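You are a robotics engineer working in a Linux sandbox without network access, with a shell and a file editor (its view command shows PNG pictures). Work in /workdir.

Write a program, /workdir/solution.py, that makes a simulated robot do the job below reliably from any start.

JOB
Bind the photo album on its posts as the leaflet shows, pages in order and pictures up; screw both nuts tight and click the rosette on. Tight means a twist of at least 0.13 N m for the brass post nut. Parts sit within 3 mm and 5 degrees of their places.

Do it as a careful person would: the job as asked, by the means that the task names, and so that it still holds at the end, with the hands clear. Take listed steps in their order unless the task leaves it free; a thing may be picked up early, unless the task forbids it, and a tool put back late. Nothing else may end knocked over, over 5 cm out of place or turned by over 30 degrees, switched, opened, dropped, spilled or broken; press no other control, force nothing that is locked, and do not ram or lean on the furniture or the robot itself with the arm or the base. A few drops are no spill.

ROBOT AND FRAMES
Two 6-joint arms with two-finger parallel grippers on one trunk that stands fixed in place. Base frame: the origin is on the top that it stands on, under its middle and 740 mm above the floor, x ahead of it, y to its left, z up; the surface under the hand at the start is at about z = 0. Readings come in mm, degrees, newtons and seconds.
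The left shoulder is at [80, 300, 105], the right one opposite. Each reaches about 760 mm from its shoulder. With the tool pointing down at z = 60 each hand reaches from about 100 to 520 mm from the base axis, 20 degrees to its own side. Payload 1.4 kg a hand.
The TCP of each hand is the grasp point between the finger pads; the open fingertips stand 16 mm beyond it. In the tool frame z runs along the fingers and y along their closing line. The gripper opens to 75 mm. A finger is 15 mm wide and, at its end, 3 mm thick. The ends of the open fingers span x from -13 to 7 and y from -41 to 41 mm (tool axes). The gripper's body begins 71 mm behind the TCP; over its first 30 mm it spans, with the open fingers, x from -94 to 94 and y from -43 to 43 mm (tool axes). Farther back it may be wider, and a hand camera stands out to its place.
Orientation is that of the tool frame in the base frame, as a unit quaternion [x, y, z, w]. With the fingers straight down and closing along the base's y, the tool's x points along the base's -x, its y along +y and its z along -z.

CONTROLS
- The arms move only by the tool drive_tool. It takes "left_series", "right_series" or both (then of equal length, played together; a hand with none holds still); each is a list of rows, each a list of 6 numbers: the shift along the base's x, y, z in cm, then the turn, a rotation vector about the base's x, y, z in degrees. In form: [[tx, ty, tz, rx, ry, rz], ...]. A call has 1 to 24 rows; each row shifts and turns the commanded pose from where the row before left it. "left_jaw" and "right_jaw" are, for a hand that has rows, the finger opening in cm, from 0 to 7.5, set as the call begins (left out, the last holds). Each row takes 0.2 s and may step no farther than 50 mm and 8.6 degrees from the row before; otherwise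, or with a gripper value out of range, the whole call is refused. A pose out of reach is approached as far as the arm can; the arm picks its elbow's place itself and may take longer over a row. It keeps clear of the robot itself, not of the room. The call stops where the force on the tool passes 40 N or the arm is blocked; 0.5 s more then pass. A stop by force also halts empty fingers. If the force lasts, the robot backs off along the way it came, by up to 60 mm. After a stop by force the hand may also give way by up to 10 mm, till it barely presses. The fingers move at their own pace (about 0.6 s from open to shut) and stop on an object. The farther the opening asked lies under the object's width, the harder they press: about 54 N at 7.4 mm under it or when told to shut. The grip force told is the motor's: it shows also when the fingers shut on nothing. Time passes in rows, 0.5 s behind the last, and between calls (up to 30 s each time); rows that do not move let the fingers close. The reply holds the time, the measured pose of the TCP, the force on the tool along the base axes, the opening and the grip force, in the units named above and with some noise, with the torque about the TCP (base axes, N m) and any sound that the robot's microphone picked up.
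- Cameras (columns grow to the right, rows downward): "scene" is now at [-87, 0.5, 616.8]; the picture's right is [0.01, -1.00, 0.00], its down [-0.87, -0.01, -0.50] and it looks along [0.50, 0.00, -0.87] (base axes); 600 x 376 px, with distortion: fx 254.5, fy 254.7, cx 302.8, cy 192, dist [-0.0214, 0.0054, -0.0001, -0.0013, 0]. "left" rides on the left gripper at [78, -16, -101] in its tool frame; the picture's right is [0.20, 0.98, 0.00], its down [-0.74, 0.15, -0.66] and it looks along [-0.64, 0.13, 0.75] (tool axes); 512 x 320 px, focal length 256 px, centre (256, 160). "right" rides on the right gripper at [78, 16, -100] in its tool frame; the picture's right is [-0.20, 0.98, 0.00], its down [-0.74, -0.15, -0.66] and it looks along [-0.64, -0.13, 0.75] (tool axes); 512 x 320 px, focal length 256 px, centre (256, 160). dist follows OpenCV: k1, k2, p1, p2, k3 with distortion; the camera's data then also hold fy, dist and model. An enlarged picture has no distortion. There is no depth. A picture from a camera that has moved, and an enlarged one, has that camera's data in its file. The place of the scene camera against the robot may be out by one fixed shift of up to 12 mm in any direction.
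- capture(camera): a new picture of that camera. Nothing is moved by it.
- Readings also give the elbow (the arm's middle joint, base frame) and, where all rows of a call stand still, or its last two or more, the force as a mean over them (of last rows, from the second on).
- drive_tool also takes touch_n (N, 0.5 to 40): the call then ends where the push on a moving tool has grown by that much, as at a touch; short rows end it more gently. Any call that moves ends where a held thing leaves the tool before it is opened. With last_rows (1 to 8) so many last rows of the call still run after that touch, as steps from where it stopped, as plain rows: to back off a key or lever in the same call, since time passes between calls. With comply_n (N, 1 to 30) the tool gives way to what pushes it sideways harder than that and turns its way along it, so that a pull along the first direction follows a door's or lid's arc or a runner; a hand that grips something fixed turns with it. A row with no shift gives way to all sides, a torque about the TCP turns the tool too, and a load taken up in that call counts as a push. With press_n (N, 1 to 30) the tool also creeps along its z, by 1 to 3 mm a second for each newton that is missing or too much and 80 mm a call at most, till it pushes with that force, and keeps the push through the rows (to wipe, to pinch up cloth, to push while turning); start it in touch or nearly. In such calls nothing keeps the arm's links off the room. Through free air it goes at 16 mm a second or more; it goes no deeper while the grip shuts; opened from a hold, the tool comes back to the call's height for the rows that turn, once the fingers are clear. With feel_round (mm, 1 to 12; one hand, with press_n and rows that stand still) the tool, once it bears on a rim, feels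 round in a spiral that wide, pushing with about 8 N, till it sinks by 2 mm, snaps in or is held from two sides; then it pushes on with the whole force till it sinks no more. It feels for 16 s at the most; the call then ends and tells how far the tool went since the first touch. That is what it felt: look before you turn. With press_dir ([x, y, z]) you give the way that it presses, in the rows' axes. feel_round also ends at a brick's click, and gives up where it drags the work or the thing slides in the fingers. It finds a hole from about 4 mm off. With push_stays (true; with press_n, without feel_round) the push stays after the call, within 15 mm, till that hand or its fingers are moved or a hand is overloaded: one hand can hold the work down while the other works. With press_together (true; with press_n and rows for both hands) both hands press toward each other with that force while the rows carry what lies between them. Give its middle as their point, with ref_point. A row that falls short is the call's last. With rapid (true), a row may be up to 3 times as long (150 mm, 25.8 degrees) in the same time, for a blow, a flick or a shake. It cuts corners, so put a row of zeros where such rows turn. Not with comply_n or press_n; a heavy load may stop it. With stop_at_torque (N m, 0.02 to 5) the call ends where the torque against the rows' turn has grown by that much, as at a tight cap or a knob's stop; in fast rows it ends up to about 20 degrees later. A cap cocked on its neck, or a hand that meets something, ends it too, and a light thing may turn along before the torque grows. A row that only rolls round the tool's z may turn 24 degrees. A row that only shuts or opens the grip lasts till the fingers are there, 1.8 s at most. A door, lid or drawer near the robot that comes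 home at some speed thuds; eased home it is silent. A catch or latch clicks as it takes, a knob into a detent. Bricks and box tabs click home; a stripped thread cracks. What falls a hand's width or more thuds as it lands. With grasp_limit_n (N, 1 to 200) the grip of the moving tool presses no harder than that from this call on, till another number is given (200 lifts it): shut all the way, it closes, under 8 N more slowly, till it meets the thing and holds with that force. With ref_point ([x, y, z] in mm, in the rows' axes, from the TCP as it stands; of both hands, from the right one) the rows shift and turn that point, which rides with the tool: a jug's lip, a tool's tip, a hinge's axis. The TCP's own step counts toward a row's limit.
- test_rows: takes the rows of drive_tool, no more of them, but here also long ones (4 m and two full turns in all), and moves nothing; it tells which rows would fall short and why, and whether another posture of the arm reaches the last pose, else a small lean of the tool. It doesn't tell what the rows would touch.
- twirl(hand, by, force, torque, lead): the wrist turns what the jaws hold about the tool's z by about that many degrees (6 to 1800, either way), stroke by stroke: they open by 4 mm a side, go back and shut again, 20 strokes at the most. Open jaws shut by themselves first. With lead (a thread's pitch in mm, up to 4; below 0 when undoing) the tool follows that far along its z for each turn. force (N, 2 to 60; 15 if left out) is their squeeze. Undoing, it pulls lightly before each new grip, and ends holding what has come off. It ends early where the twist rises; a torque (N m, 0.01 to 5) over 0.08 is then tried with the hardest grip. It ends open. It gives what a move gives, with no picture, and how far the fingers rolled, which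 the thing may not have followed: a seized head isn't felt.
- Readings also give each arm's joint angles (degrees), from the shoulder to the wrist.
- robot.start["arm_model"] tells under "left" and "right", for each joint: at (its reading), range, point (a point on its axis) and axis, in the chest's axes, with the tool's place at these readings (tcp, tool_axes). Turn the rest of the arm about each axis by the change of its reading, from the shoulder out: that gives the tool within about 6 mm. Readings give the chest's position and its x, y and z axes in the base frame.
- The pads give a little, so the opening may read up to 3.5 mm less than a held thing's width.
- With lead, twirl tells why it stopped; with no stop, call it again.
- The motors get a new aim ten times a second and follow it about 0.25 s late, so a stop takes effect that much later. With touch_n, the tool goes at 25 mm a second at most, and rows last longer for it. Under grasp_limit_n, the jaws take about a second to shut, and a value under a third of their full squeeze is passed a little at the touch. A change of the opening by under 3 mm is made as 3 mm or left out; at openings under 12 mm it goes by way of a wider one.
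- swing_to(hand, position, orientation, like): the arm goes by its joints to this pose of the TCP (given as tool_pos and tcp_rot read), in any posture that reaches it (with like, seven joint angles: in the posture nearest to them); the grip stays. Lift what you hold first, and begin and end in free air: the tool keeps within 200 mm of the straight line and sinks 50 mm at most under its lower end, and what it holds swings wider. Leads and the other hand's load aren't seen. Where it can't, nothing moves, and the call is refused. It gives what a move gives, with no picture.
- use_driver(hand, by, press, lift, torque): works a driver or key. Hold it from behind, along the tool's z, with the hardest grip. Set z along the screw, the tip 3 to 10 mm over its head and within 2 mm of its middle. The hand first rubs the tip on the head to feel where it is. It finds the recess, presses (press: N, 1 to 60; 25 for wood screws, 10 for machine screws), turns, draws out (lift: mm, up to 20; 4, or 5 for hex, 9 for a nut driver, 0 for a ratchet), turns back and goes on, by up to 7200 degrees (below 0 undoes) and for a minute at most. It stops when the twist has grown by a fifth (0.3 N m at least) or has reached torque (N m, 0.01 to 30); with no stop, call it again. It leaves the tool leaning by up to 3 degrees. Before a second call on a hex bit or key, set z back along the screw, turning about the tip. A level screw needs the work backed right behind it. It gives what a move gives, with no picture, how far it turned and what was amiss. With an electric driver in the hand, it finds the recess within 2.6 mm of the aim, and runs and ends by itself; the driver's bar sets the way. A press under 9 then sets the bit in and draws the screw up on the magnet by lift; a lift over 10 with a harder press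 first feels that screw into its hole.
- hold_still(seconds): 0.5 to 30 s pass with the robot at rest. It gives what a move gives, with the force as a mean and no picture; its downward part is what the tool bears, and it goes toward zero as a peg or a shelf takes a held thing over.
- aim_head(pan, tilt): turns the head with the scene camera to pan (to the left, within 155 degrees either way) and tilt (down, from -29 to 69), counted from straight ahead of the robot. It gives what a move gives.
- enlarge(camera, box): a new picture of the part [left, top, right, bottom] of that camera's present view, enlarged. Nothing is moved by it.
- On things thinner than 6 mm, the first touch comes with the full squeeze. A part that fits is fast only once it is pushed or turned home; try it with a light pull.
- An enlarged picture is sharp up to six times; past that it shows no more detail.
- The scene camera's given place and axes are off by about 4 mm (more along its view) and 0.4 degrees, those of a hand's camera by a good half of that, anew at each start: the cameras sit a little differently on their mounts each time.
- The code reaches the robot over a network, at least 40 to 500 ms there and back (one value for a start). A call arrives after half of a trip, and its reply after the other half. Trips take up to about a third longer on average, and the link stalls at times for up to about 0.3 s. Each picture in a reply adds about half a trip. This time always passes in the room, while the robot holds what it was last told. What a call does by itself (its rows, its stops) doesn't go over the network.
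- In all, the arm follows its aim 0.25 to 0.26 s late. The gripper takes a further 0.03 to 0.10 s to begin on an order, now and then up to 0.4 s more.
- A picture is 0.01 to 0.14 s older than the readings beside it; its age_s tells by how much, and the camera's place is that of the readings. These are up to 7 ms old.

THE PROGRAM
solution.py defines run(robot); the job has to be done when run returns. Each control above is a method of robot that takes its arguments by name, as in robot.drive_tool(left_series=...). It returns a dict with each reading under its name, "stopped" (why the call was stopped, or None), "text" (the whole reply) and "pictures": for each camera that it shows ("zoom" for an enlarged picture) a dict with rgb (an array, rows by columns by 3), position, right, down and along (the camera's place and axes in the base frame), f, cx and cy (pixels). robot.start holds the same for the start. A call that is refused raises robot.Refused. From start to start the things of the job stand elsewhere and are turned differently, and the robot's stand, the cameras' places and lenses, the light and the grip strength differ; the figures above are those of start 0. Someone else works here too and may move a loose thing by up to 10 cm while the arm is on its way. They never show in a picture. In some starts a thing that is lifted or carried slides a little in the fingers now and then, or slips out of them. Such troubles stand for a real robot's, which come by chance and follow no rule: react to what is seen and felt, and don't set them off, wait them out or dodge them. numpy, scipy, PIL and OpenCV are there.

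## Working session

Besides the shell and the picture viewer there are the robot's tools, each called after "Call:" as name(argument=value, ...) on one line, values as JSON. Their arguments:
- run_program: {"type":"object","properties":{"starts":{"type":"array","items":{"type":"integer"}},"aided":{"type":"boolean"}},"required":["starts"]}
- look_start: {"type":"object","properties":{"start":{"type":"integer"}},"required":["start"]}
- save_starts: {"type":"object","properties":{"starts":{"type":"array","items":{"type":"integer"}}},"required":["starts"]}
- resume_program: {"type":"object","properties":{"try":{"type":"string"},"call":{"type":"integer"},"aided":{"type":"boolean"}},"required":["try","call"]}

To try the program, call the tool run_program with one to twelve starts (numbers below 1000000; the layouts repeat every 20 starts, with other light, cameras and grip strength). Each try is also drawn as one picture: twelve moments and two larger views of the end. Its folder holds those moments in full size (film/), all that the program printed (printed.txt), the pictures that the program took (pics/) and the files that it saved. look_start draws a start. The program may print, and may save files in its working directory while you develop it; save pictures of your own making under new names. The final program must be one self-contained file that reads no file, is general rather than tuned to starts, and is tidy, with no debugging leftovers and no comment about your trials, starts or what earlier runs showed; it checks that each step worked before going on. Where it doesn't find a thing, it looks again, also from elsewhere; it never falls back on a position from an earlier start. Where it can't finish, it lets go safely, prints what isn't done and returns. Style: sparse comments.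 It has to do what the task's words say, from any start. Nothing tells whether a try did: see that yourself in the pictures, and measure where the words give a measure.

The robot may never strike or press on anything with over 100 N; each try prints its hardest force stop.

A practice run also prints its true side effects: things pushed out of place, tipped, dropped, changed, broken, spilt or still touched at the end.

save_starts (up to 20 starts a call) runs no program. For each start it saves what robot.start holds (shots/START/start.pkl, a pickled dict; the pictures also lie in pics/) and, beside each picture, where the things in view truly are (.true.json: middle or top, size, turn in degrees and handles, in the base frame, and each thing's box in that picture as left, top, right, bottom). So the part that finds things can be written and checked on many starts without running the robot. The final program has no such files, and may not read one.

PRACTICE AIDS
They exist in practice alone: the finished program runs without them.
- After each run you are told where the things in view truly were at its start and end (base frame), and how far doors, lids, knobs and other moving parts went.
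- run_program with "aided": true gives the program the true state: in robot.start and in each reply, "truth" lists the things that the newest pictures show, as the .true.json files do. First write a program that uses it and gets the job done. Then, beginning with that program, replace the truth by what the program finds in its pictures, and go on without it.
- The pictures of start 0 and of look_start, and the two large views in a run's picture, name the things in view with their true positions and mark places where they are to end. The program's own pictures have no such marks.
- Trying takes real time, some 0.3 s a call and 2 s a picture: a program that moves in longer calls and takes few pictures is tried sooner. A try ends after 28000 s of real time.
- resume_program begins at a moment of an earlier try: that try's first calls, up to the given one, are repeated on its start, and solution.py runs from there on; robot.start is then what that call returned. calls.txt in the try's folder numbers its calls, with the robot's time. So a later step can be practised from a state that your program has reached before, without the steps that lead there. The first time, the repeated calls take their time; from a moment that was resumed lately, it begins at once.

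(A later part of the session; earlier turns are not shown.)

```bash
cd /workdir; wc -l src/*; cat src/2_vision.py
```

```text
   102 src/1_geom.py
   477 src/2_vision.py
   374 src/3_arm.py
   199 src/4_job.py
   286 src/5_flat.py
   225 src/6_round.py
   260 src/7_fit.py
     6 src/9_run.py
   132 src/dev.py
  2061 total


# Colours as (log red/green, log blue/green), relative to the grey mat.
HUES = dict(blue=(-0.36, 0.37), yellow=(0.19, -0.78), pink=(0.6, 0.25), green=(-0.48, -0.43), orange=(0.54, -0.6),
            cover=(-0.5, 0.03), back=(-0.5, 0.03), spacer=(0.27, -0.39), posts=(0.26, -0.8), nut=(0.28, -0.95),
            rosette=(1.05, 0.05))
RADIUS = dict(nut=10.4, rosette=13.8)
PAGES = ('blue', 'yellow', 'pink', 'green', 'orange')
PHOTO = ((-25, 9), (-67, 67))
LABELS = [((-19.3, -1), (22, 67)), ((-19.3, -1), (-67, -22))]


def half_width(kind):
    return 8.0 if kind == 'spacer' else 28.0


def thickness(kind):
    return dict(spacer=4.0, cover=5.0, back=5.0, nut=14.0, rosette=12.0).get(kind, 3.0)


def holes(kind):
    return POSTS - [20.0 * (kind == 'spacer'), 0]


def shapes(kind):
    """Convex pieces whose outlines show in a picture: the 'body', an 'inlay' of other colour, or a 'hole'."""
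    if kind == 'posts':
        tip = [(2.4, POST_TOP - 10), (2.4, POST_TOP - 1.5), (1.4, POST_TOP)]
        return [('tip', lathe(tip, at, 16)) for at in POSTS]
    if kind == 'nut':
        return [('body', lathe([(10.25, 5), (10.25, 13.2), (9.5, 14)])), ('body', lathe([(6, 0), (6, 5)])), ('hole', lathe([(2.7, 14)], n=16))]
    if kind == 'rosette':
        return [('body', lathe([(14.1, 2), (14.1, 9), (11, 12)], n=12))]
    w, t = half_width(kind), thickness(kind)
    out = [('body', block((-w, w), (-75, 75), (0, t)))]
    if kind != 'back':
        out += [('hole', lathe([(3.1, t)], at, 24)) for at in holes(kind)]
    if kind in PAGES:
        out.append(('inlay', block(*PHOTO, (t, t + 4))))
    if kind == 'cover':
        out += [('inlay', block(*label, (t + 0.3,))) for label in LABELS]
    return out


def chroma(rgb):
    log = np.log(np.maximum(rgb, 0) + 6)
    return np.stack([log[..., 0] - log[..., 1], log[..., 2] - log[..., 1]], -1)


def likeness(colours, kind, pale=1.0):
    """0 to 1: how well chroma values fit a kind's hue, with more room in saturation than in tint."""
    hue, richest = np.array(HUES[kind]), 1.75 if kind == 'spacer' else 2.1
    size = np.linalg.norm(hue)
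    along = colours @ hue / size ** 2
    across = colours @ np.array([-hue[1], hue[0]]) / size / (0.05 + 0.2 * size)
    return np.clip((along / pale - 0.35) / 0.35, 0, 1) * np.clip((richest - along) / 0.5, 0, 1) * np.exp(-0.5 * across ** 2)


class Thing:
    def __init__(self, kind, T):
        self.kind, self.T = kind, T
        self.shapes = shapes(kind) if kind in HUES else []
        self.views, self.astray = [], False

    @property
    def p(self):
        return self.T[:3, 3]

    def points(self):
        return carry(self.T, np.vstack([points for _, points in self.shapes]))


class View:
    """A picture. Its camera is a Thing that several views may share."""

    def __init__(self, picture, camera, cast):
        self.rgb = picture['rgb'].astype(np.float32)
        self.f, self.centre = picture['f'], np.array([picture['cx'], picture['cy']], float)
        self.camera, self.cast = camera, cast
        self.size = np.array(self.rgb.shape[1::-1])
        self.clear = np.ones(self.rgb.shape[:2], np.float32)

    def project(self, points):
        q = (points - self.camera.p) @ self.camera.T[:3, :3]
        return q[..., :2] / np.maximum(q[..., 2:], 1) * self.f + self.centre - 0.5, q[..., 2]

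    def on_plane(self, uv, z):
        ray = self.camera.T[:3, :3] @ np.r_[(np.asarray(uv) + 0.5 - self.centre) / self.f, 1]
        return self.camera.p + ray * (z - self.camera.p[2]) / min(ray[2], -1e-3)

    def sample(self, image, uv):
        grid = uv.reshape(len(uv), -1, 2).astype(np.float32)
        return cv2.remap(image, grid, None, cv2.INTER_LINEAR).reshape(uv.shape[:-1] + image.shape[2:])

    def sees(self, points):
        uv, depth = self.project(np.atleast_2d(points))
        return (self.sample(self.clear, uv) > 0.99) & (depth > 15)

    def hide(self, points, margin=3):
        uv, depth = self.project(points)
        if depth.max() > 10:
            hull = cv2.convexHull(np.clip(uv, -8000, 8000).round().astype(np.int32))
            cv2.fillConvexPoly(self.clear, hull, 0)
            cv2.polylines(self.clear, [hull], True, 0, 2 * margin)

    def colours(self, rgb):
        return chroma(rgb) - self.cast

    def margin(self, thing):
        """The colours along a flat part's top by its holes, as far as they are in sight."""
        w = half_width(thing.kind)
        X = carry(thing.T, block((w - 12, w - 8, w - 4), np.linspace(-70, 70, 15), (thickness(thing.kind),)))
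        return self.colours(self.sample(self.rgb, self.project(X)[0]))[self.sees(X)]

    def sheen(self, thing):
        """How much of its saturation a flat part's top keeps; seen at a slant it pales."""
        colours, hue = self.margin(thing), np.array(HUES[thing.kind])
        return 1.0 if len(colours) < 6 else float(np.clip(np.percentile(colours @ hue, 35) / (hue @ hue), 0.3, 1))

    def shows(self, thing):
        """Whether a flat part's own colour is seen where it is thought to be."""
        like = likeness(self.margin(thing), thing.kind, self.sheen(thing))
        DBG.log('   shows', thing.kind, len(like), like.sum() / max(1, len(like)))  #dbg
        return like.sum() > 0.45 * max(len(like), 6)

    def backdrop(self, kind, centre):
        """How pale a round part may be taken to be, given what surrounds it; its sides mirror that."""
        uv = self.project(centre + carry(pose(R=self.camera.T[:3, :3]), lathe([(RADIUS[kind] + 8, 0)])))[0]
        hue = np.array(HUES[kind])
        along = self.colours(self.sample(self.rgb, uv)) @ hue / (hue @ hue)
        return 0.42 + 1.8 * np.clip(np.percentile(along, 75), 0, 0.3)

    def plan(self, xs, ys, z):
        """The picture laid flat on a level plane (rows along x, columns along y), and where it is valid."""
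        uv, depth = self.project(np.stack([*np.meshgrid(xs, ys, indexing='ij'), np.full((len(xs), len(ys)), z)], -1))
        return self.sample(self.rgb, uv), self.sample(self.clear, uv) * (depth > 15)

    def outline(self, points, step):
        """Points along the outline of a convex piece, their outward normals in the picture, and their segments."""
        uv, depth = self.project(points)
        if depth.min() < 5 or (uv.max(0) < 0).any() or (uv.min(0) > self.size).any():
            return None
        a = cv2.convexHull(uv.astype(np.float32), returnPoints=False)[:, 0]
        b = np.roll(a, -1)
        length = np.linalg.norm(uv[b] - uv[a], axis=1) + 1e-9
        ends = np.cumsum(length)
        step = np.clip(ends[-1] / 20, 1.0, step)
        s = np.arange(step / 2, ends[-1], max(step, ends[-1] / 600))
        k = np.searchsorted(ends, s)
        t = 1 - (ends[k] - s) / length[k]
        if len(points) <= 8:
            straight = np.minimum(t, 1 - t) * length[k] > 2
            k, t = k[straight], t[straight]
        a, b = a[k], b[k]
        t = t * depth[a] / (t * depth[a] + (1 - t) * depth[b])
        normal = unit(uv[b] - uv[a]) @ np.array([[0, -1], [1, 0]])
        normal *= np.sign(((uv[a] - uv.mean(0)) * normal).sum(1))[:, None]
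        return points[a] + (points[b] - points[a]) * t[:, None], normal, a, b


class Edges:
    """Where the outlines of one thing are found in one view."""

    def __init__(self, view, thing, reach):
        self.view, self.thing = view, thing
        rows, self.tried, self.holes = [np.zeros((0, 8))], 0, []
        self.pales = (0.42, 1.1) if thing.kind in RADIUS else (1.0,) if thing.kind == 'posts' else (view.sheen(thing),)
        for role, local in thing.shapes:
            points = carry(thing.T, local)
            found = view.outline(points, 4.0)
            if found is None or (role in ('hole', 'inlay') and (view.camera.p - thing.p) @ thing.T[:3, 2] < 0):
                continue
            X, normal, a, b = found
            low = np.maximum(local[a, 2], local[b, 2]) < local[:, 2].min() + 0.01
            low &= np.ptp(local[:, 2]) > 0
            keep = view.sees(X) & ~(low & (role == 'tip')) if len(X) else np.zeros(0, bool)
            if keep.sum() < 4:
                continue
            X, normal, low = X[keep], normal[keep] * (1 if role in ('body', 'tip') else -1), low[keep]
            uv, depth = view.project(X)
            span = min(reach, 3.0) if role == 'hole' else reach
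            offset, good = self.search(uv, normal, np.clip(span * view.f / np.median(depth), 2, 40), role)
            weight = np.where(low, 0.3, 1.0) * dict(tip=2.0, hole=1.5).get(role, 1.0)
            rows.append(np.c_[carry(inv(thing.T), X), uv + normal * offset[:, None], normal, weight][good])
            self.tried += len(X)
            if role == 'hole':
                self.holes.append(good.mean())
        rows = np.vstack(rows)
        self.local, self.uv, self.normal, self.weight = rows[:, :3], rows[:, 3:5], rows[:, 5:7], rows[:, 7]

    def search(self, uv, normal, span, role):
        view = self.view
        s = np.arange(-np.ceil(span) - 3, np.ceil(span) + 3.1, 0.5)
        tangent = normal[:, ::-1] * [1, -1]
        grid = (uv[:, None, None] + normal[:, None, None] * s[:, None, None]
                + tangent[:, None, None] * np.array([-1.0, 0, 1])[:, None])
        rgb, clear = view.sample(view.rgb, grid).mean(2), view.sample(view.clear, grid).min(2) > 0.99
        like = np.mean([likeness(view.colours(rgb), self.thing.kind, pale) for pale in self.pales], 0)
        if role == 'hole':
            light = np.log(rgb.sum(2) + 18)
            like = like * np.exp(-0.5 * ((light - np.median(light[:, :4])) / 0.14) ** 2)
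        inner, outer = (rgb[:, 1:-11] + rgb[:, 3:-9]) / 2, (rgb[:, 9:-3] + rgb[:, 11:-1]) / 2
        step = (like[:, 1:-11] + like[:, 3:-9] - like[:, 9:-3] - like[:, 11:-1]) / 2 * (clear[:, 1:-11] & clear[:, 11:-1])
        change, s = rgb[:, 5:-7] - rgb[:, 7:-5], s[6:-6]
        slope = np.maximum((change * unit(inner - outer)).sum(2), 0)
        best = (np.maximum(step, 0) ** 2 * np.sqrt(slope) * np.exp(-0.5 * (s / span) ** 2)).argmax(1)
        each = np.arange(len(uv))
        slope = np.maximum((change * unit(inner - outer)[each, best][:, None]).sum(2), 0) ** 2
        offset = s[best]
        for _ in range(2):
            w = slope * np.exp(-0.5 * (s - offset[:, None]) ** 2 / 1.2 ** 2) + 1e-12
            offset = (w * s).sum(1) / w.sum(1)
        return offset, (step[each, best] > 0.35) & (np.abs(offset - s[best]) < 2)

    def misfit(self):
        """Distances in pixels, their slopes against a shift of the points, the points, and pixels per mm."""
        view = self.view
        X = carry(self.thing.T, self.local)
        uv, depth = view.project(X)
        flat = (uv + 0.5 - view.centre) / view.f
        slope = np.c_[self.normal, -(self.normal * flat).sum(1)] @ view.camera.T[:3, :3].T * (view.f / depth)[:, None]
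        return ((uv - self.uv) * self.normal).sum(1), slope, X, view.f / depth

    def hits(self):
        r, _, _, scale = self.misfit()
        return int((np.abs(r) < np.maximum(1.0, 0.6 * scale)).sum())


class Fit:
    """Moves the free things (cameras or parts, each with a prior covariance) till the outlines match the views."""

    def __init__(self, views, things, free, reaches=(4, 2, 1, 1)):
        self.slot = {thing: slice(6 * i, 6 * i + 6) for i, thing in enumerate(free)}
        first = {thing: thing.T.copy() for thing in free}
        for reach in reaches:
            self.edges = [Edges(view, thing, reach) for view in views for thing in things]
            for _ in range(4):
                H, g = np.zeros((6 * len(free),) * 2), np.zeros(6 * len(free))
                for thing, k in self.slot.items():
                    H[k, k] = np.linalg.inv(free[thing])
                    g[k] = H[k, k] @ between(first[thing], thing.T)
                for edges in self.edges:
                    if len(edges.uv) < 4:
                        continue
                    r, slope, X, scale = edges.misfit()
                    J = np.zeros((len(r), len(g)))
                    for thing, sign in ((edges.thing, 1), (edges.view.camera, -1)):
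                        if thing in self.slot:
                            J[:, self.slot[thing]] = sign * np.c_[slope, np.cross(X - thing.p, slope)]
                    soft = np.maximum(0.5, 0.25 * reach * scale)
                    w = edges.weight / (1 + (r / soft) ** 2) / (1 + soft ** 2) * 0.8
                    H += J.T @ (J * w[:, None])
                    g += J.T @ (w * r)
                d = -np.linalg.solve(H, g) if free else g
                for thing, k in self.slot.items():
                    thing.T = nudge(thing.T, d[k])
        self.cov = np.linalg.inv(H) if free else H
        DBG.fit(self, views, things)  #dbg

    def covariance(self, thing):
        return self.cov[self.slot[thing], self.slot[thing]]

    def count(self, thing=None, view=None):
        """How many outline points were found where they belong, and which share that is of those in sight."""
        chosen = [e for e in self.edges if thing in (None, e.thing) and view in (None, e.view)]
        hits = sum(e.hits() for e in chosen)
        return hits, hits / max(1, sum(e.tried for e in chosen))

    def holds(self, thing=None, view=None, hits=30, share=0.5):
        n, part = self.count(thing, view)
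        return n >= hits and part >= share


def stencil(kind, yaw, mm):
    """Weights that add up a flat part's colour where it belongs and take it off around it and on its inlays."""
    k = np.arange(-86, 86.1, mm)
    x, y = np.moveaxis(np.stack(np.meshgrid(k, k, indexing='ij'), -1) @ spin(z=yaw)[:2, :2], -1, 0)
    w = half_width(kind)
    body = (np.abs(x) < w) & (np.abs(y) < 75)
    rim = (np.abs(x) < w + 9) & (np.abs(y) < 84) & ~((np.abs(x) < w + 3) & (np.abs(y) < 78))
    inlay = np.zeros_like(body)
    for xs, ys in [PHOTO] if kind in PAGES else LABELS if kind == 'cover' else []:
        inlay |= (x > xs[0]) & (x < xs[1]) & (y > ys[0]) & (y < ys[1])
    body &= ~inlay
    return (body / body.sum() - rim / rim.sum() - 0.7 * inlay / max(1, inlay.sum())).astype(np.float32)


def spot_flat(view, kind, xs, ys, z, most, mm=2.0):
    """Rough poses of flat parts of one kind within a region, best first."""
    xs, ys = np.arange(xs[0] - 90, xs[1] + 90, mm), np.arange(ys[0] - 90, ys[1] + 90, mm)
    rgb, clear = view.plan(xs, ys, z + thickness(kind))
    like = (likeness(view.colours(rgb), kind) * clear).astype(np.float32)
    yaws = np.arange(-84, 96, 6) if kind in ('spacer', 'back') else np.arange(-174, 186, 6)
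    best, which = np.full(like.shape, -1.0, np.float32), np.zeros(like.shape)
    for yaw in yaws:
        score = cv2.filter2D(like, -1, stencil(kind, yaw, mm), borderType=cv2.BORDER_CONSTANT)
        which[score > best] = yaw
        best = np.maximum(best, score)
    edge = int(88 / mm)
    best[:edge], best[-edge:], best[:, :edge], best[:, -edge:] = -1, -1, -1, -1
    X, Y = np.meshgrid(xs, ys, indexing='ij')
    found = []
    while len(found) < most and best.max() > 0.2:
        i = np.unravel_index(best.argmax(), best.shape)
        T = shift(X[i], Y[i], z) @ spin(z=which[i])
        found.append(Thing(kind, T))
        local = np.abs(np.stack([X - X[i], Y - Y[i]], -1) @ T[:2, :2])
        best[(local[..., 0] < 1.6 * half_width(kind)) & (local[..., 1] < 100)] = -1
    return found


def spot_round(view, kind, xs, ys, z=14.0):
    """Rough middles of the nuts or rosettes within a region, best first."""
    xs, ys, r = np.arange(xs[0] - 20, xs[1] + 20.0), np.arange(ys[0] - 20, ys[1] + 20.0), RADIUS[kind]
    rgb, clear = view.plan(xs, ys, z)
    like = likeness(view.colours(cv2.GaussianBlur(rgb, (0, 0), 1)), kind, 1.1 if kind == 'nut' else 0.85) * clear
    out = np.hypot(*np.mgrid[-25:26, -25:26])
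    disc, ring = out < r - 1, (out > r + 6) & (out < r + 10)
    score = cv2.filter2D(like.astype(np.float32), -1, disc / disc.sum() - 1.5 * ring / ring.sum(), borderType=cv2.BORDER_CONSTANT)
    found = []
    while score.max() > 0.4 and len(found) < 8:
        i, j = np.unravel_index(score.argmax(), score.shape)
        found.append(np.array([xs[i], ys[j], z]))
        cv2.circle(score, (int(j), int(i)), int(1.8 * r), 0, -1)
    return found


def middle(thing):
    return carry(thing.T, (0, 0, 9.5 if thing.kind == 'nut' else 6))


def round_part(kind, centre, axis):
    side = unit(np.cross(axis, (0.01, 1, 0.02)))
    thing = Thing(kind, pose(R=np.c_[side, np.cross(axis, side), axis]))
    thing.T = shift(*(centre - middle(thing))) @ thing.T
    return thing


class Patch:
    """The bit of a view round a nut or rosette, at 3 pixels a mm, to try silhouettes on."""

    def __init__(self, view, kind, centre):
        self.view = view
        self.uv, depth = view.project(centre)
        self.scale = 3 * depth / view.f
        grid = self.uv + np.stack(np.mgrid[-90:91, -90:91][::-1], -1) / self.scale
        self.rgb = view.sample(cv2.GaussianBlur(view.rgb, (0, 0), 0.6), grid)
        self.clear = view.sample(view.clear, grid)
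        self.like = ((likeness(view.colours(self.rgb), kind, view.backdrop(kind, centre)) - 0.5) * self.clear).astype(np.float32)

    def pixels(self, points):
        return (self.view.project(points)[0] - self.uv) * self.scale + 90

    def match(self, thing, play):
        """Area in square mm that speaks for a pose, when its silhouette may shift by some mm; and that shift."""
        mask, n = np.zeros((181, 181), np.float32), int(3 * play)
        for _, points in thing.shapes:
            cv2.fillConvexPoly(mask, cv2.convexHull((16 * self.pixels(carry(thing.T, points))).astype(np.int32)), 1, shift=4)
        score = cv2.matchTemplate(self.like, mask[n:181 - n, n:181 - n], cv2.TM_CCORR)
        return score.max() / 9, (np.array(cv2.minMaxLoc(score)[3]) - n) / 3

    def shows_top(self, thing):
        """Above 0 if the face seen is the top: a nut's is plain round a sharp hole, the rosette's has no hole."""
        light = np.log(self.rgb.sum(2) + 18)
        picture = cv2.GaussianBlur(np.dstack([light, chroma(self.rgb)[..., 1]]), (0, 0), 1.3)
        edge = np.sqrt(sum((g ** 2).sum(2) for g in np.gradient(picture, axis=(0, 1))))
        offset = 3 * self.match(thing, 3)[1]

        def mean(image, radii):
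            ring = carry(thing.T, lathe([(r, thickness(thing.kind)) for r in radii]))
            return self.view.sample(image.astype(np.float32), offset + self.pixels(ring)).mean()

        if thing.kind == 'rosette':
            return 5 * (mean(light, (0.5, 1, 1.5)) - mean(light, (5, 6))) + 1.5
        face = mean(edge, (5, 6, 7, 8))
        return np.log(mean(edge, (2.2, 2.6, 3)) / face * 0.01 / face)


def axis_of(patches, kind, centre, leans):
    """The axis of a round part that explains its silhouettes and end faces: plumb, or at one of the leans."""
    def outline(axis):
        return np.mean([patch.match(round_part(kind, centre, axis), 8)[0] for patch in patches])

    def face(patch, axis):
        facing = unit(patch.view.camera.p - centre) @ axis
        if abs(facing) < 0.6:
            return 0
        top = np.clip(patch.shows_top(round_part(kind, centre, np.sign(facing) * axis)), -1.5, 2)
        return np.sign(facing) * top * (0.1 if kind == 'nut' and top > 0 and abs(facing) > 0.97 else 1)

    def merit(axis):
        plumb = (0.01 if len(leans) > 3 else 0.02) * (1 + (axis[2] > 0 or kind == 'rosette')) * (abs(axis[2]) == 1)
        return outline(axis) * (1 + plumb / len(patches) ** 0.7) + 3 * np.mean([face(patch, axis) for patch in patches])

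    def leaning(angle, azimuth):
        return (spin(z=azimuth) @ spin(y=angle))[:3, 2]

    angle, azimuth = max(((a, b) for a in leans for b in range(0, 360, 15)), key=lambda k: outline(leaning(*k)))
    play = (-6, 0, 6) if len(leans) > 3 else (0,)
    axis = max((leaning(angle + a, azimuth + b) for a in play for b in range(-9, 10, 3)), key=outline)
    axes = [UP, -UP, axis] + [-axis] * (len(leans) > 3 or angle == 90)
    DBG.log('   axis', axis, np.array([merit(a) for a in axes]))  #dbg
    return max(axes, key=merit)


def read_round(kind, views, centre, leans):
    """The pose of a nut or rosette, its axis from all the views and its place from the last; None if it isn't one."""
    for _ in range(2):
        patches = [Patch(view, kind, centre) for view in views]
        thing = round_part(kind, centre, axis_of(patches, kind, centre, leans))
        thing.T = max((thing.T @ spin(z=a) for a in range(0, 30, 3)), key=lambda T: patches[-1].match(Thing(kind, T), 8)[0])
        fit = Fit(views[-1:], [thing], {thing: spread(5, 0.1)}, (5, 2.5, 1.2, 1))
        centre = middle(thing)
    area = patches[-1].match(thing, 2)[0]
    DBG.log('   round', kind, centre, thing.T[:3, 2], fit.count(), area)  #dbg
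    return thing if fit.holds(hits=10, share=0.3) and area > 0.55 * RADIUS[kind] ** 2 else None


def swing_camera(view, things, degrees):
    """Coarse search for the turn of a camera that lays the things' colours on their models."""
    colours = view.colours(cv2.GaussianBlur(view.rgb, (0, 0), 1))
    a = np.radians(np.arange(-degrees, degrees + 0.1, 0.7))
    turns = view.camera.T[:3, :3] @ Rotation.from_rotvec(block(a, a, a[::3])).as_matrix()
    score = np.zeros(len(turns))
    for thing in things:
        if thing.kind in LEAFLET + ['back']:
            like = (likeness(colours, thing.kind) * view.clear).astype(np.float32)
            like, w, ys = cv2.GaussianBlur(like, (0, 0), 1.5), half_width(thing.kind), np.linspace(-70, 70, 8)
            for xs, along, weight in (((3 - w, w - 4), ys, 1), ((-w - 7, w + 7), ys, -0.8), ((0,), (-71, 71), 2), ((0,), (-83, 83), -2)):
                q = np.einsum('nj,kji->kni', carry(thing.T, block(xs, along, (3,))) - view.camera.p, turns)
                score += weight * view.sample(like, q[..., :2] / np.maximum(q[..., 2:], 1) * view.f + view.centre).sum(1)
    view.camera.T = pose(view.camera.p, turns[score.argmax()])


def picture_pose(picture):
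    axes = np.array([picture['right'], picture['down'], picture['along']]).T
    return pose(picture['position'], Rotation.from_matrix(axes).as_matrix())


def frame(T, f, centre, size, points, most=6.0):
    """The box to enlarge so that it holds the points."""
    q = carry(inv(T), points)
    uv = q[:, :2] / np.maximum(q[:, 2:], 10) * f + centre
    low, high = np.clip(uv.min(0), 0, size), np.clip(uv.max(0), 0, size)
    half = size / 2 * np.clip(((high - low) / size).max(), 1 / most, 0.9)
    middle = np.clip((low + high) / 2, half, size - half)
    return [int(round(v)) for v in (*(middle - half), *(middle + half))]


class Head:
    """The scene camera. Once aimed it stays put, so one corrected pose serves for all its pictures."""

    def __init__(self, robot):
        self.robot, self.cast = robot, np.zeros(2)

    def aim(self, pan, tilt):
        self.robot.aim_head(pan=pan, tilt=tilt)
        self.robot.hold_still(seconds=0.5)
        picture = self.robot.capture(camera='scene')['pictures']['scene']
        self.camera = Thing('camera', picture_pose(picture))
        self.lens = picture['f'], np.array([picture['cx'], picture['cy']]), np.array(picture['rgb'].shape[1::-1])

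    def look(self, points):
        box = frame(self.camera.T, *self.lens, points)
        return View(self.robot.enlarge(camera='scene', box=box)['pictures']['zoom'], self.camera, self.cast)


def colour_cast(view, xs, ys):
    """Chroma of the grey mat, taken as the commonest nearly neutral colour in a region."""
    rgb, clear = view.plan(np.arange(*xs, 4.0), np.arange(*ys, 4.0), MAT)
    rgb = rgb[(clear > 0.99) & (rgb.mean(-1) > 60) & (rgb.max(-1) < 245)]
    colours, cast = chroma(rgb), np.zeros(2)
    for width in (0.15, 0.1, 0.06):
        near = np.linalg.norm(colours - cast, axis=1) < width
        if near.sum() > 50:
            cast = np.median(colours[near], axis=0)
    return cast
```

```bash
cd /workdir; cat src/6_round.py
```

```text
GRIP_TILTS, DROP_TILTS = (0, -12, 12, -22, 22, -30, 30, -40, -48), np.arange(-56, 41, 2)


class Handler(Stacker):
    """Finds the nuts and the rosette, and regrips them on the mat till they sit upright in the fingers."""

    def leans(self, kind, point):
        """The angles that a round part can rest at: any at the mat's edge or next to something, else only a few."""
        ring = np.array(point) + lathe([(4, 0), (9, 0), (14, 0)], n=12)
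        if np.ptp(self.heights(*self.rounds)[tuple(self.cells(ring).T)]) > 1:
            return range(20, 170, 14)
        return (48, 90) if kind == 'nut' else (90,)

    def screen(self, view, point=None):
        """Hides the album and the flat parts in a view; with a point, only those nearer than that."""
        for thing in self.loose + self.stack + self.fitted:
            if point is None or np.linalg.norm(thing.p - view.camera.p) < np.linalg.norm(point - view.camera.p):
                view.hide(thing.points(), 1)
        return view

    def note_rounds(self, view, kinds, closer):
        """Adds the round parts that show in a view; `closer` gives an enlarged view of a point."""
        corners = carry(self.board, block((-340, 200), (-300, 300), (0,)))
        for kind in kinds:
            for point in spot_round(view, kind, *list(zip(corners.min(0), corners.max(0)))[:2]):
                x, y, _ = carry(inv(self.board), point)
                if x < BOARD[0][1] and abs(y) < 300 and all(np.linalg.norm((middle(t) - point)[:2]) > 16 for t in self.rounds):
                    near = self.screen(closer(point + block(*[(-32, 32)] * 3)), point)
                    thing = read_round(kind, [near], point, self.leans(kind, point))
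                    if thing is not None:
                        thing.views = [near]
                        self.rounds.append(self.grounded(thing, near))

    def grounded(self, thing, view):
        """Slides a part along the line of sight till it rests on the mat or the table."""
        floor = MAT if self.inside_mat(middle(thing)) > (-5 if lean(thing.T) % 180 < 5 else 8) else TABLE
        ray = middle(thing) - view.camera.p
        low = carry(thing.T, lathe([(RADIUS[thing.kind], 0)]))[:, 2].min() if thing.kind == 'rosette' else np.inf
        thing.T = shift(*ray * (floor - min(low, thing.points()[:, 2].min())) / ray[2]) @ thing.T
        return thing

    def lacking(self):
        have = [t.kind for t in self.rounds + self.fitted]
        return [kind for kind, count in (('nut', 2), ('rosette', 1)) if have.count(kind) < count]

    def scan(self):
        """Looks for the missing round parts with the scene camera."""
        for xs, ys in ((a, b) for a in ((-340, -60), (-100, 210)) for b in ((-300, 20), (-20, 300))):
            if self.lacking():
                view = self.screen(self.head.look(carry(self.board, block(xs, ys, (14,)))))
                self.note_rounds(view, self.lacking(), self.head.look)

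    def search(self, kind):
        """A round part of that kind: a known one, else one found with the arms folded away or by a hand's camera."""
        def known():
            return next((t for t in self.rounds if t.kind == kind), None)

        for degrees in (20, 80):
            if known() is None:
                for arm in self.arms:
                    arm.park(degrees)
                self.scan()
        for arm in sorted(self.arms, key=lambda a: a.span(self.posts.p)):
            poses = [shift(*arm.pivots[0, :2], 150) @ spin(z=arm.sign * a) @ shift(x=230) @ pointing(arm.sign * roll)
                     for a, roll in ((10, 105), (40, -105), (100, -105), (-30, -105))]
            poses += [arm.within_reach(self.board @ shift(x, arm.sign * y, 140) @ pointing(-arm.sign * 45, 0)) for x, y in ((30, 0), (40, 160))]
            for T in poses:
                if known() is None and arm.room(arm.solve(T)) > 1:
                    self.other(arm).park()
                    arm.travel(T, 75)
                    self.note_rounds(self.screen(arm.look()), [kind], arm.look)
        if known() is None:
            raise Trouble(f'no {kind} is to be seen')
        return known()

    def grip_pose(self, thing, yaw, tilt, roll):
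        """The tool pose that has the finger pads on a round part's rim, the tips just off the floor."""
        R, w, centre = spin(z=yaw) @ spin(x=roll) @ pointing(0, tilt), min(1, abs(tilt) / 45), middle(thing)
        corner = min(carry(R, TIP), key=lambda c: c[2])
        anchor = carry(R, (-1.5, 0, FINGERTIP)) * (1 - w) + corner * w
        height = max(centre[2] - 6 - w, thing.points()[:, 2].min() + (2.5 if thing.kind == 'nut' else 0.5))
        return shift(*(centre - anchor)[:2], height - corner[2]) @ R

    def righting(self, held):
        """For a part given in the tool's frame: how many grips remain at best, and the tilt to set it down at for that."""
        ups = np.array([pointing(0, t)[2, :3] for t in DROP_TILTS])
        angle = np.degrees(np.arccos(np.clip(ups @ held.T[:3, 2], -1, 1)))
        free = (ups @ np.vstack(FLANKS).T).min(1) > (ups @ np.vstack([held.points(), TIP]).T).min(1) + 6
        on_edge = np.abs(angle - 90) < (18 if held.kind == 'nut' else 10)
        left = np.select([~free, angle < 24, on_edge, angle > 172], [9, 1 + angle / 40, 2 + np.abs(angle - 90) / 40, 3], 9)
        return min(zip(left + np.abs(DROP_TILTS) / 400, DROP_TILTS))

    def set_down_pose(self, thing, arm, T, tilt, upright, user):
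        """Where on the bare mat an arm that grips a part at T can set it down at a tilt, and go on from there."""
        plan, hand, hold = self.heights(thing), skin(2 * RADIUS[thing.kind] + 16), inv(T) @ thing.T
        choices = []
        for spot in carry(self.board, block((-125, -90), (-100, -50, 0, 50, 100), (MAT,))):
            if plan[tuple(self.cells(spot + lathe([(0, 0), (14, 0), (28, 0)], n=12)).T)].max() > MAT + 1:
                continue
            if user.room(user.solve(shift(*spot[:2], 40) @ pointing(user.bearing(spot)))) < 3:
                continue
            for yaw in range(-120, 121, 30):
                poses = []
                for t in (tilt,) if upright else (tilt, -40, 30):
                    held = Thing(thing.kind, pointing(yaw, t) @ hold)
                    low = min(held.points()[:, 2].min() - 2 * (thing.kind == 'rosette'), carry(pointing(yaw, t), TIP)[:, 2].min() - 1.5)
                    poses.append(shift(*(spot - middle(held))[:2], MAT - low) @ pointing(yaw, t))
                if min(self.clearance(plan, P, hand) for P in poses) > 0:
                    room = min(arm.room(arm.solve(Q)) for P in poses for Q in (P, hover(P)))
                    choices.append((min(room, 15) + min(arm.span(spot), 300) / 30 - 99 * (room < 2), poses))
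        for score, poses in sorted(choices, key=lambda c: -c[0])[:6]:
            if score > 0 and arm.allows([hover(poses[0]), poses[0]] + [Q for P in poses[1:] for Q in (hover(P), P)]):
                return poses[0]
        return None

    def ways(self, thing, user):
        """Grips on a round part, best first, as (arm, angles, rise, tilt to set it down at or None, ends upright)."""
        axis, plan, hand = thing.T[:3, 2], self.heights(thing), skin(2 * RADIUS[thing.kind] + 16)
        if abs(axis[2]) < 0.99:
            yaws = np.degrees(np.arctan2(axis[1], axis[0])) + np.array([0, 180])
        else:
            yaws = np.arange(0, 360, 15) if thing.kind == 'nut' else heading(thing.T) + np.arange(15, 360, 30)
        cramped = self.nearer(thing).span(thing.p) < CRAMPED
        choices = []
        for yaw, tilt, roll in product(yaws, GRIP_TILTS, (0, -10, 10) if cramped else (0,)):
            T = self.grip_pose(thing, yaw, tilt, roll)
            rise = max(0, 0.5 - self.clearance(plan, T, hand))
            if rise > (7 if thing.kind == 'nut' or axis[2] < 0.99 else 5):
                continue
            left, after = self.righting(Thing(thing.kind, inv(shift(z=rise) @ T) @ thing.T))
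            for arm in self.arms:
                room = arm.room(arm.solve(T))
                room = min(room, arm.room(arm.solve(arm.above(T)))) if room > 1 else room
                final = arm is user and tilt == roll == 0 and axis[2] > 0.999 and rise < (1.5 if thing.kind == 'nut' else 1)
                cost = (0 if final else left) + rise / 8 + max(0, rise - 3) + abs(tilt) / 150 - min(room, 20) / 50
                if room > 1:
                    choices.append((cost, (arm, (yaw, tilt, roll), rise, None if final else after, left < 1.9)))
        return [way for _, way in sorted(choices, key=lambda c: c[0])]

    def plan_round(self, thing, user):
        """The best of those grips that the robot's own body leaves room for, with the pose to set the part down at."""
        ways = self.ways(thing, user)[:300]
        for spare, (arm, angles, rise, after, upright) in product((7, 0), ways):
            T = shift(z=rise) @ self.grip_pose(thing, *angles)
            self.other(arm).park()
            if arm.allows([arm.above(T), shift(z=25) @ T, T, shift(*spare * unit((arm.pivots[0] - thing.p) * [1, 1, 0] - 60 * UP)) @ T]):
                down = None if after is None else self.set_down_pose(thing, arm, T, after, upright, user)
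                DBG.log('plan', thing.kind, middle(thing), thing.T[:3, 2], arm.side, angles, rise, after, spare, down is None or (down[:3, 3], heading(down) + 180))  #dbg
                if after is None or down is not None:
                    return arm, angles, rise, down
        arm = self.nearer(thing)
        self.other(arm).park()
        arm.travel(arm.above(shift(*thing.p) @ pointing(arm.bearing(thing.p) + 90)), 75)
        self.look_again(arm, thing)
        raise Trouble(f'the {thing.kind} cannot be gripped where it lies')

    def look_again(self, arm, thing):
        """Measures a round part with a hand's camera; false if it lies otherwise than thought, or is gone."""
        was, axis = middle(thing), thing.T[:3, 2]
        view = self.screen(arm.look(was + block(*[(-36, 36)] * 3)), was)
        if not view.sees(was + block(*[(-5, 5)] * 3)).any():
            return True
        spots = spot_round(view, thing.kind, was[0] + np.array([-14, 14]), was[1] + np.array([-14, 14]), was[2])
        spot = min(spots, key=lambda p: np.linalg.norm(p - was), default=was)
        if np.linalg.norm(spot - was) > 12:
            thing.views = []
        found = read_round(thing.kind, thing.views[-3:] + [view], spot, self.leans(thing.kind, spot))
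        if found is None:
            self.rounds.remove(thing)
            return False
        thing.T, thing.views = found.T, thing.views + [view]
        return thing.T[:3, 2] @ axis > 0.98 and np.linalg.norm(middle(thing) - was) < 14

    def holds(self, arm, thing):
        """Checks by the opening and the hand's camera that a round part is in the fingers, and notes where."""
        thing.T = arm.T @ self.hold
        view = arm.look(middle(thing) + block(*[(-30, 30)] * 3))
        fit = Fit([view], [thing], {thing: spread(2, 2)}, (4, 2, 1))
        DBG.log('holds', arm.gap, carry(inv(arm.T), middle(thing)), between(arm.T @ self.hold, thing.T) * DEG, fit.count())  #dbg
        self.hold = inv(arm.T) @ thing.T
        return abs(arm.gap + 1 - 2 * RADIUS[thing.kind]) < 4 and fit.holds(hits=8, share=0.25)

    def fetch(self, kind, user):
        """Ends with a nut or the rosette upright in the fingers of that arm, clear of everything."""
        for _ in range(14):
            thing = self.search(kind)
            arm, angles, rise, down = self.plan_round(thing, user)

            def grip():
                return shift(z=rise) @ self.grip_pose(thing, *angles)

            arm.travel(arm.above(grip()), 75)
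            if angles[1] > -25 and not self.look_again(arm, thing):
                continue
            arm.move(shift(z=24) @ grip(), jaw=2 * RADIUS[kind] + 16, pace=20)
            if not self.look_again(arm, thing):
                arm.rise()
                continue
            arm.move(shift(z=8) @ grip(), pace=8)
            arm.move(grip(), pace=4, within=1.0)
            DBG.log('at grip', between(grip(), arm.T) * DEG, arm.force)  #dbg
            self.rounds.remove(thing)
            if not arm.grip(thing, 2 * RADIUS[kind]):
                arm.jaw(2 * RADIUS[kind] + 16)
                arm.rise()
                continue
            self.hold = inv(arm.T) @ thing.T
            self.hold = shift(y=-carry(self.hold, (0, 0, 9))[1]) @ self.hold
            arm.slide(np.r_[0, 0, 20, 0, 0, 0], pace=10)
            arm.move(arm.above(arm.T), pace=20)
            if not self.holds(arm, thing):
                arm.put_back()
                continue
            if down is None:
                return thing
            arm.travel(hover(down))
            self.locate(arm, arm.look())
            arm.set_down(down)
            thing.T = down @ self.hold
            arm.park()
            self.note_rounds(self.screen(self.head.look(middle(thing) + block((-70, 70), (-70, 70), (0,)))), [kind], self.head.look)
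            self.rounds.sort(key=lambda t: np.linalg.norm(t.p - thing.p))
        raise Trouble(f'the {kind} was not got into the fingers')
```

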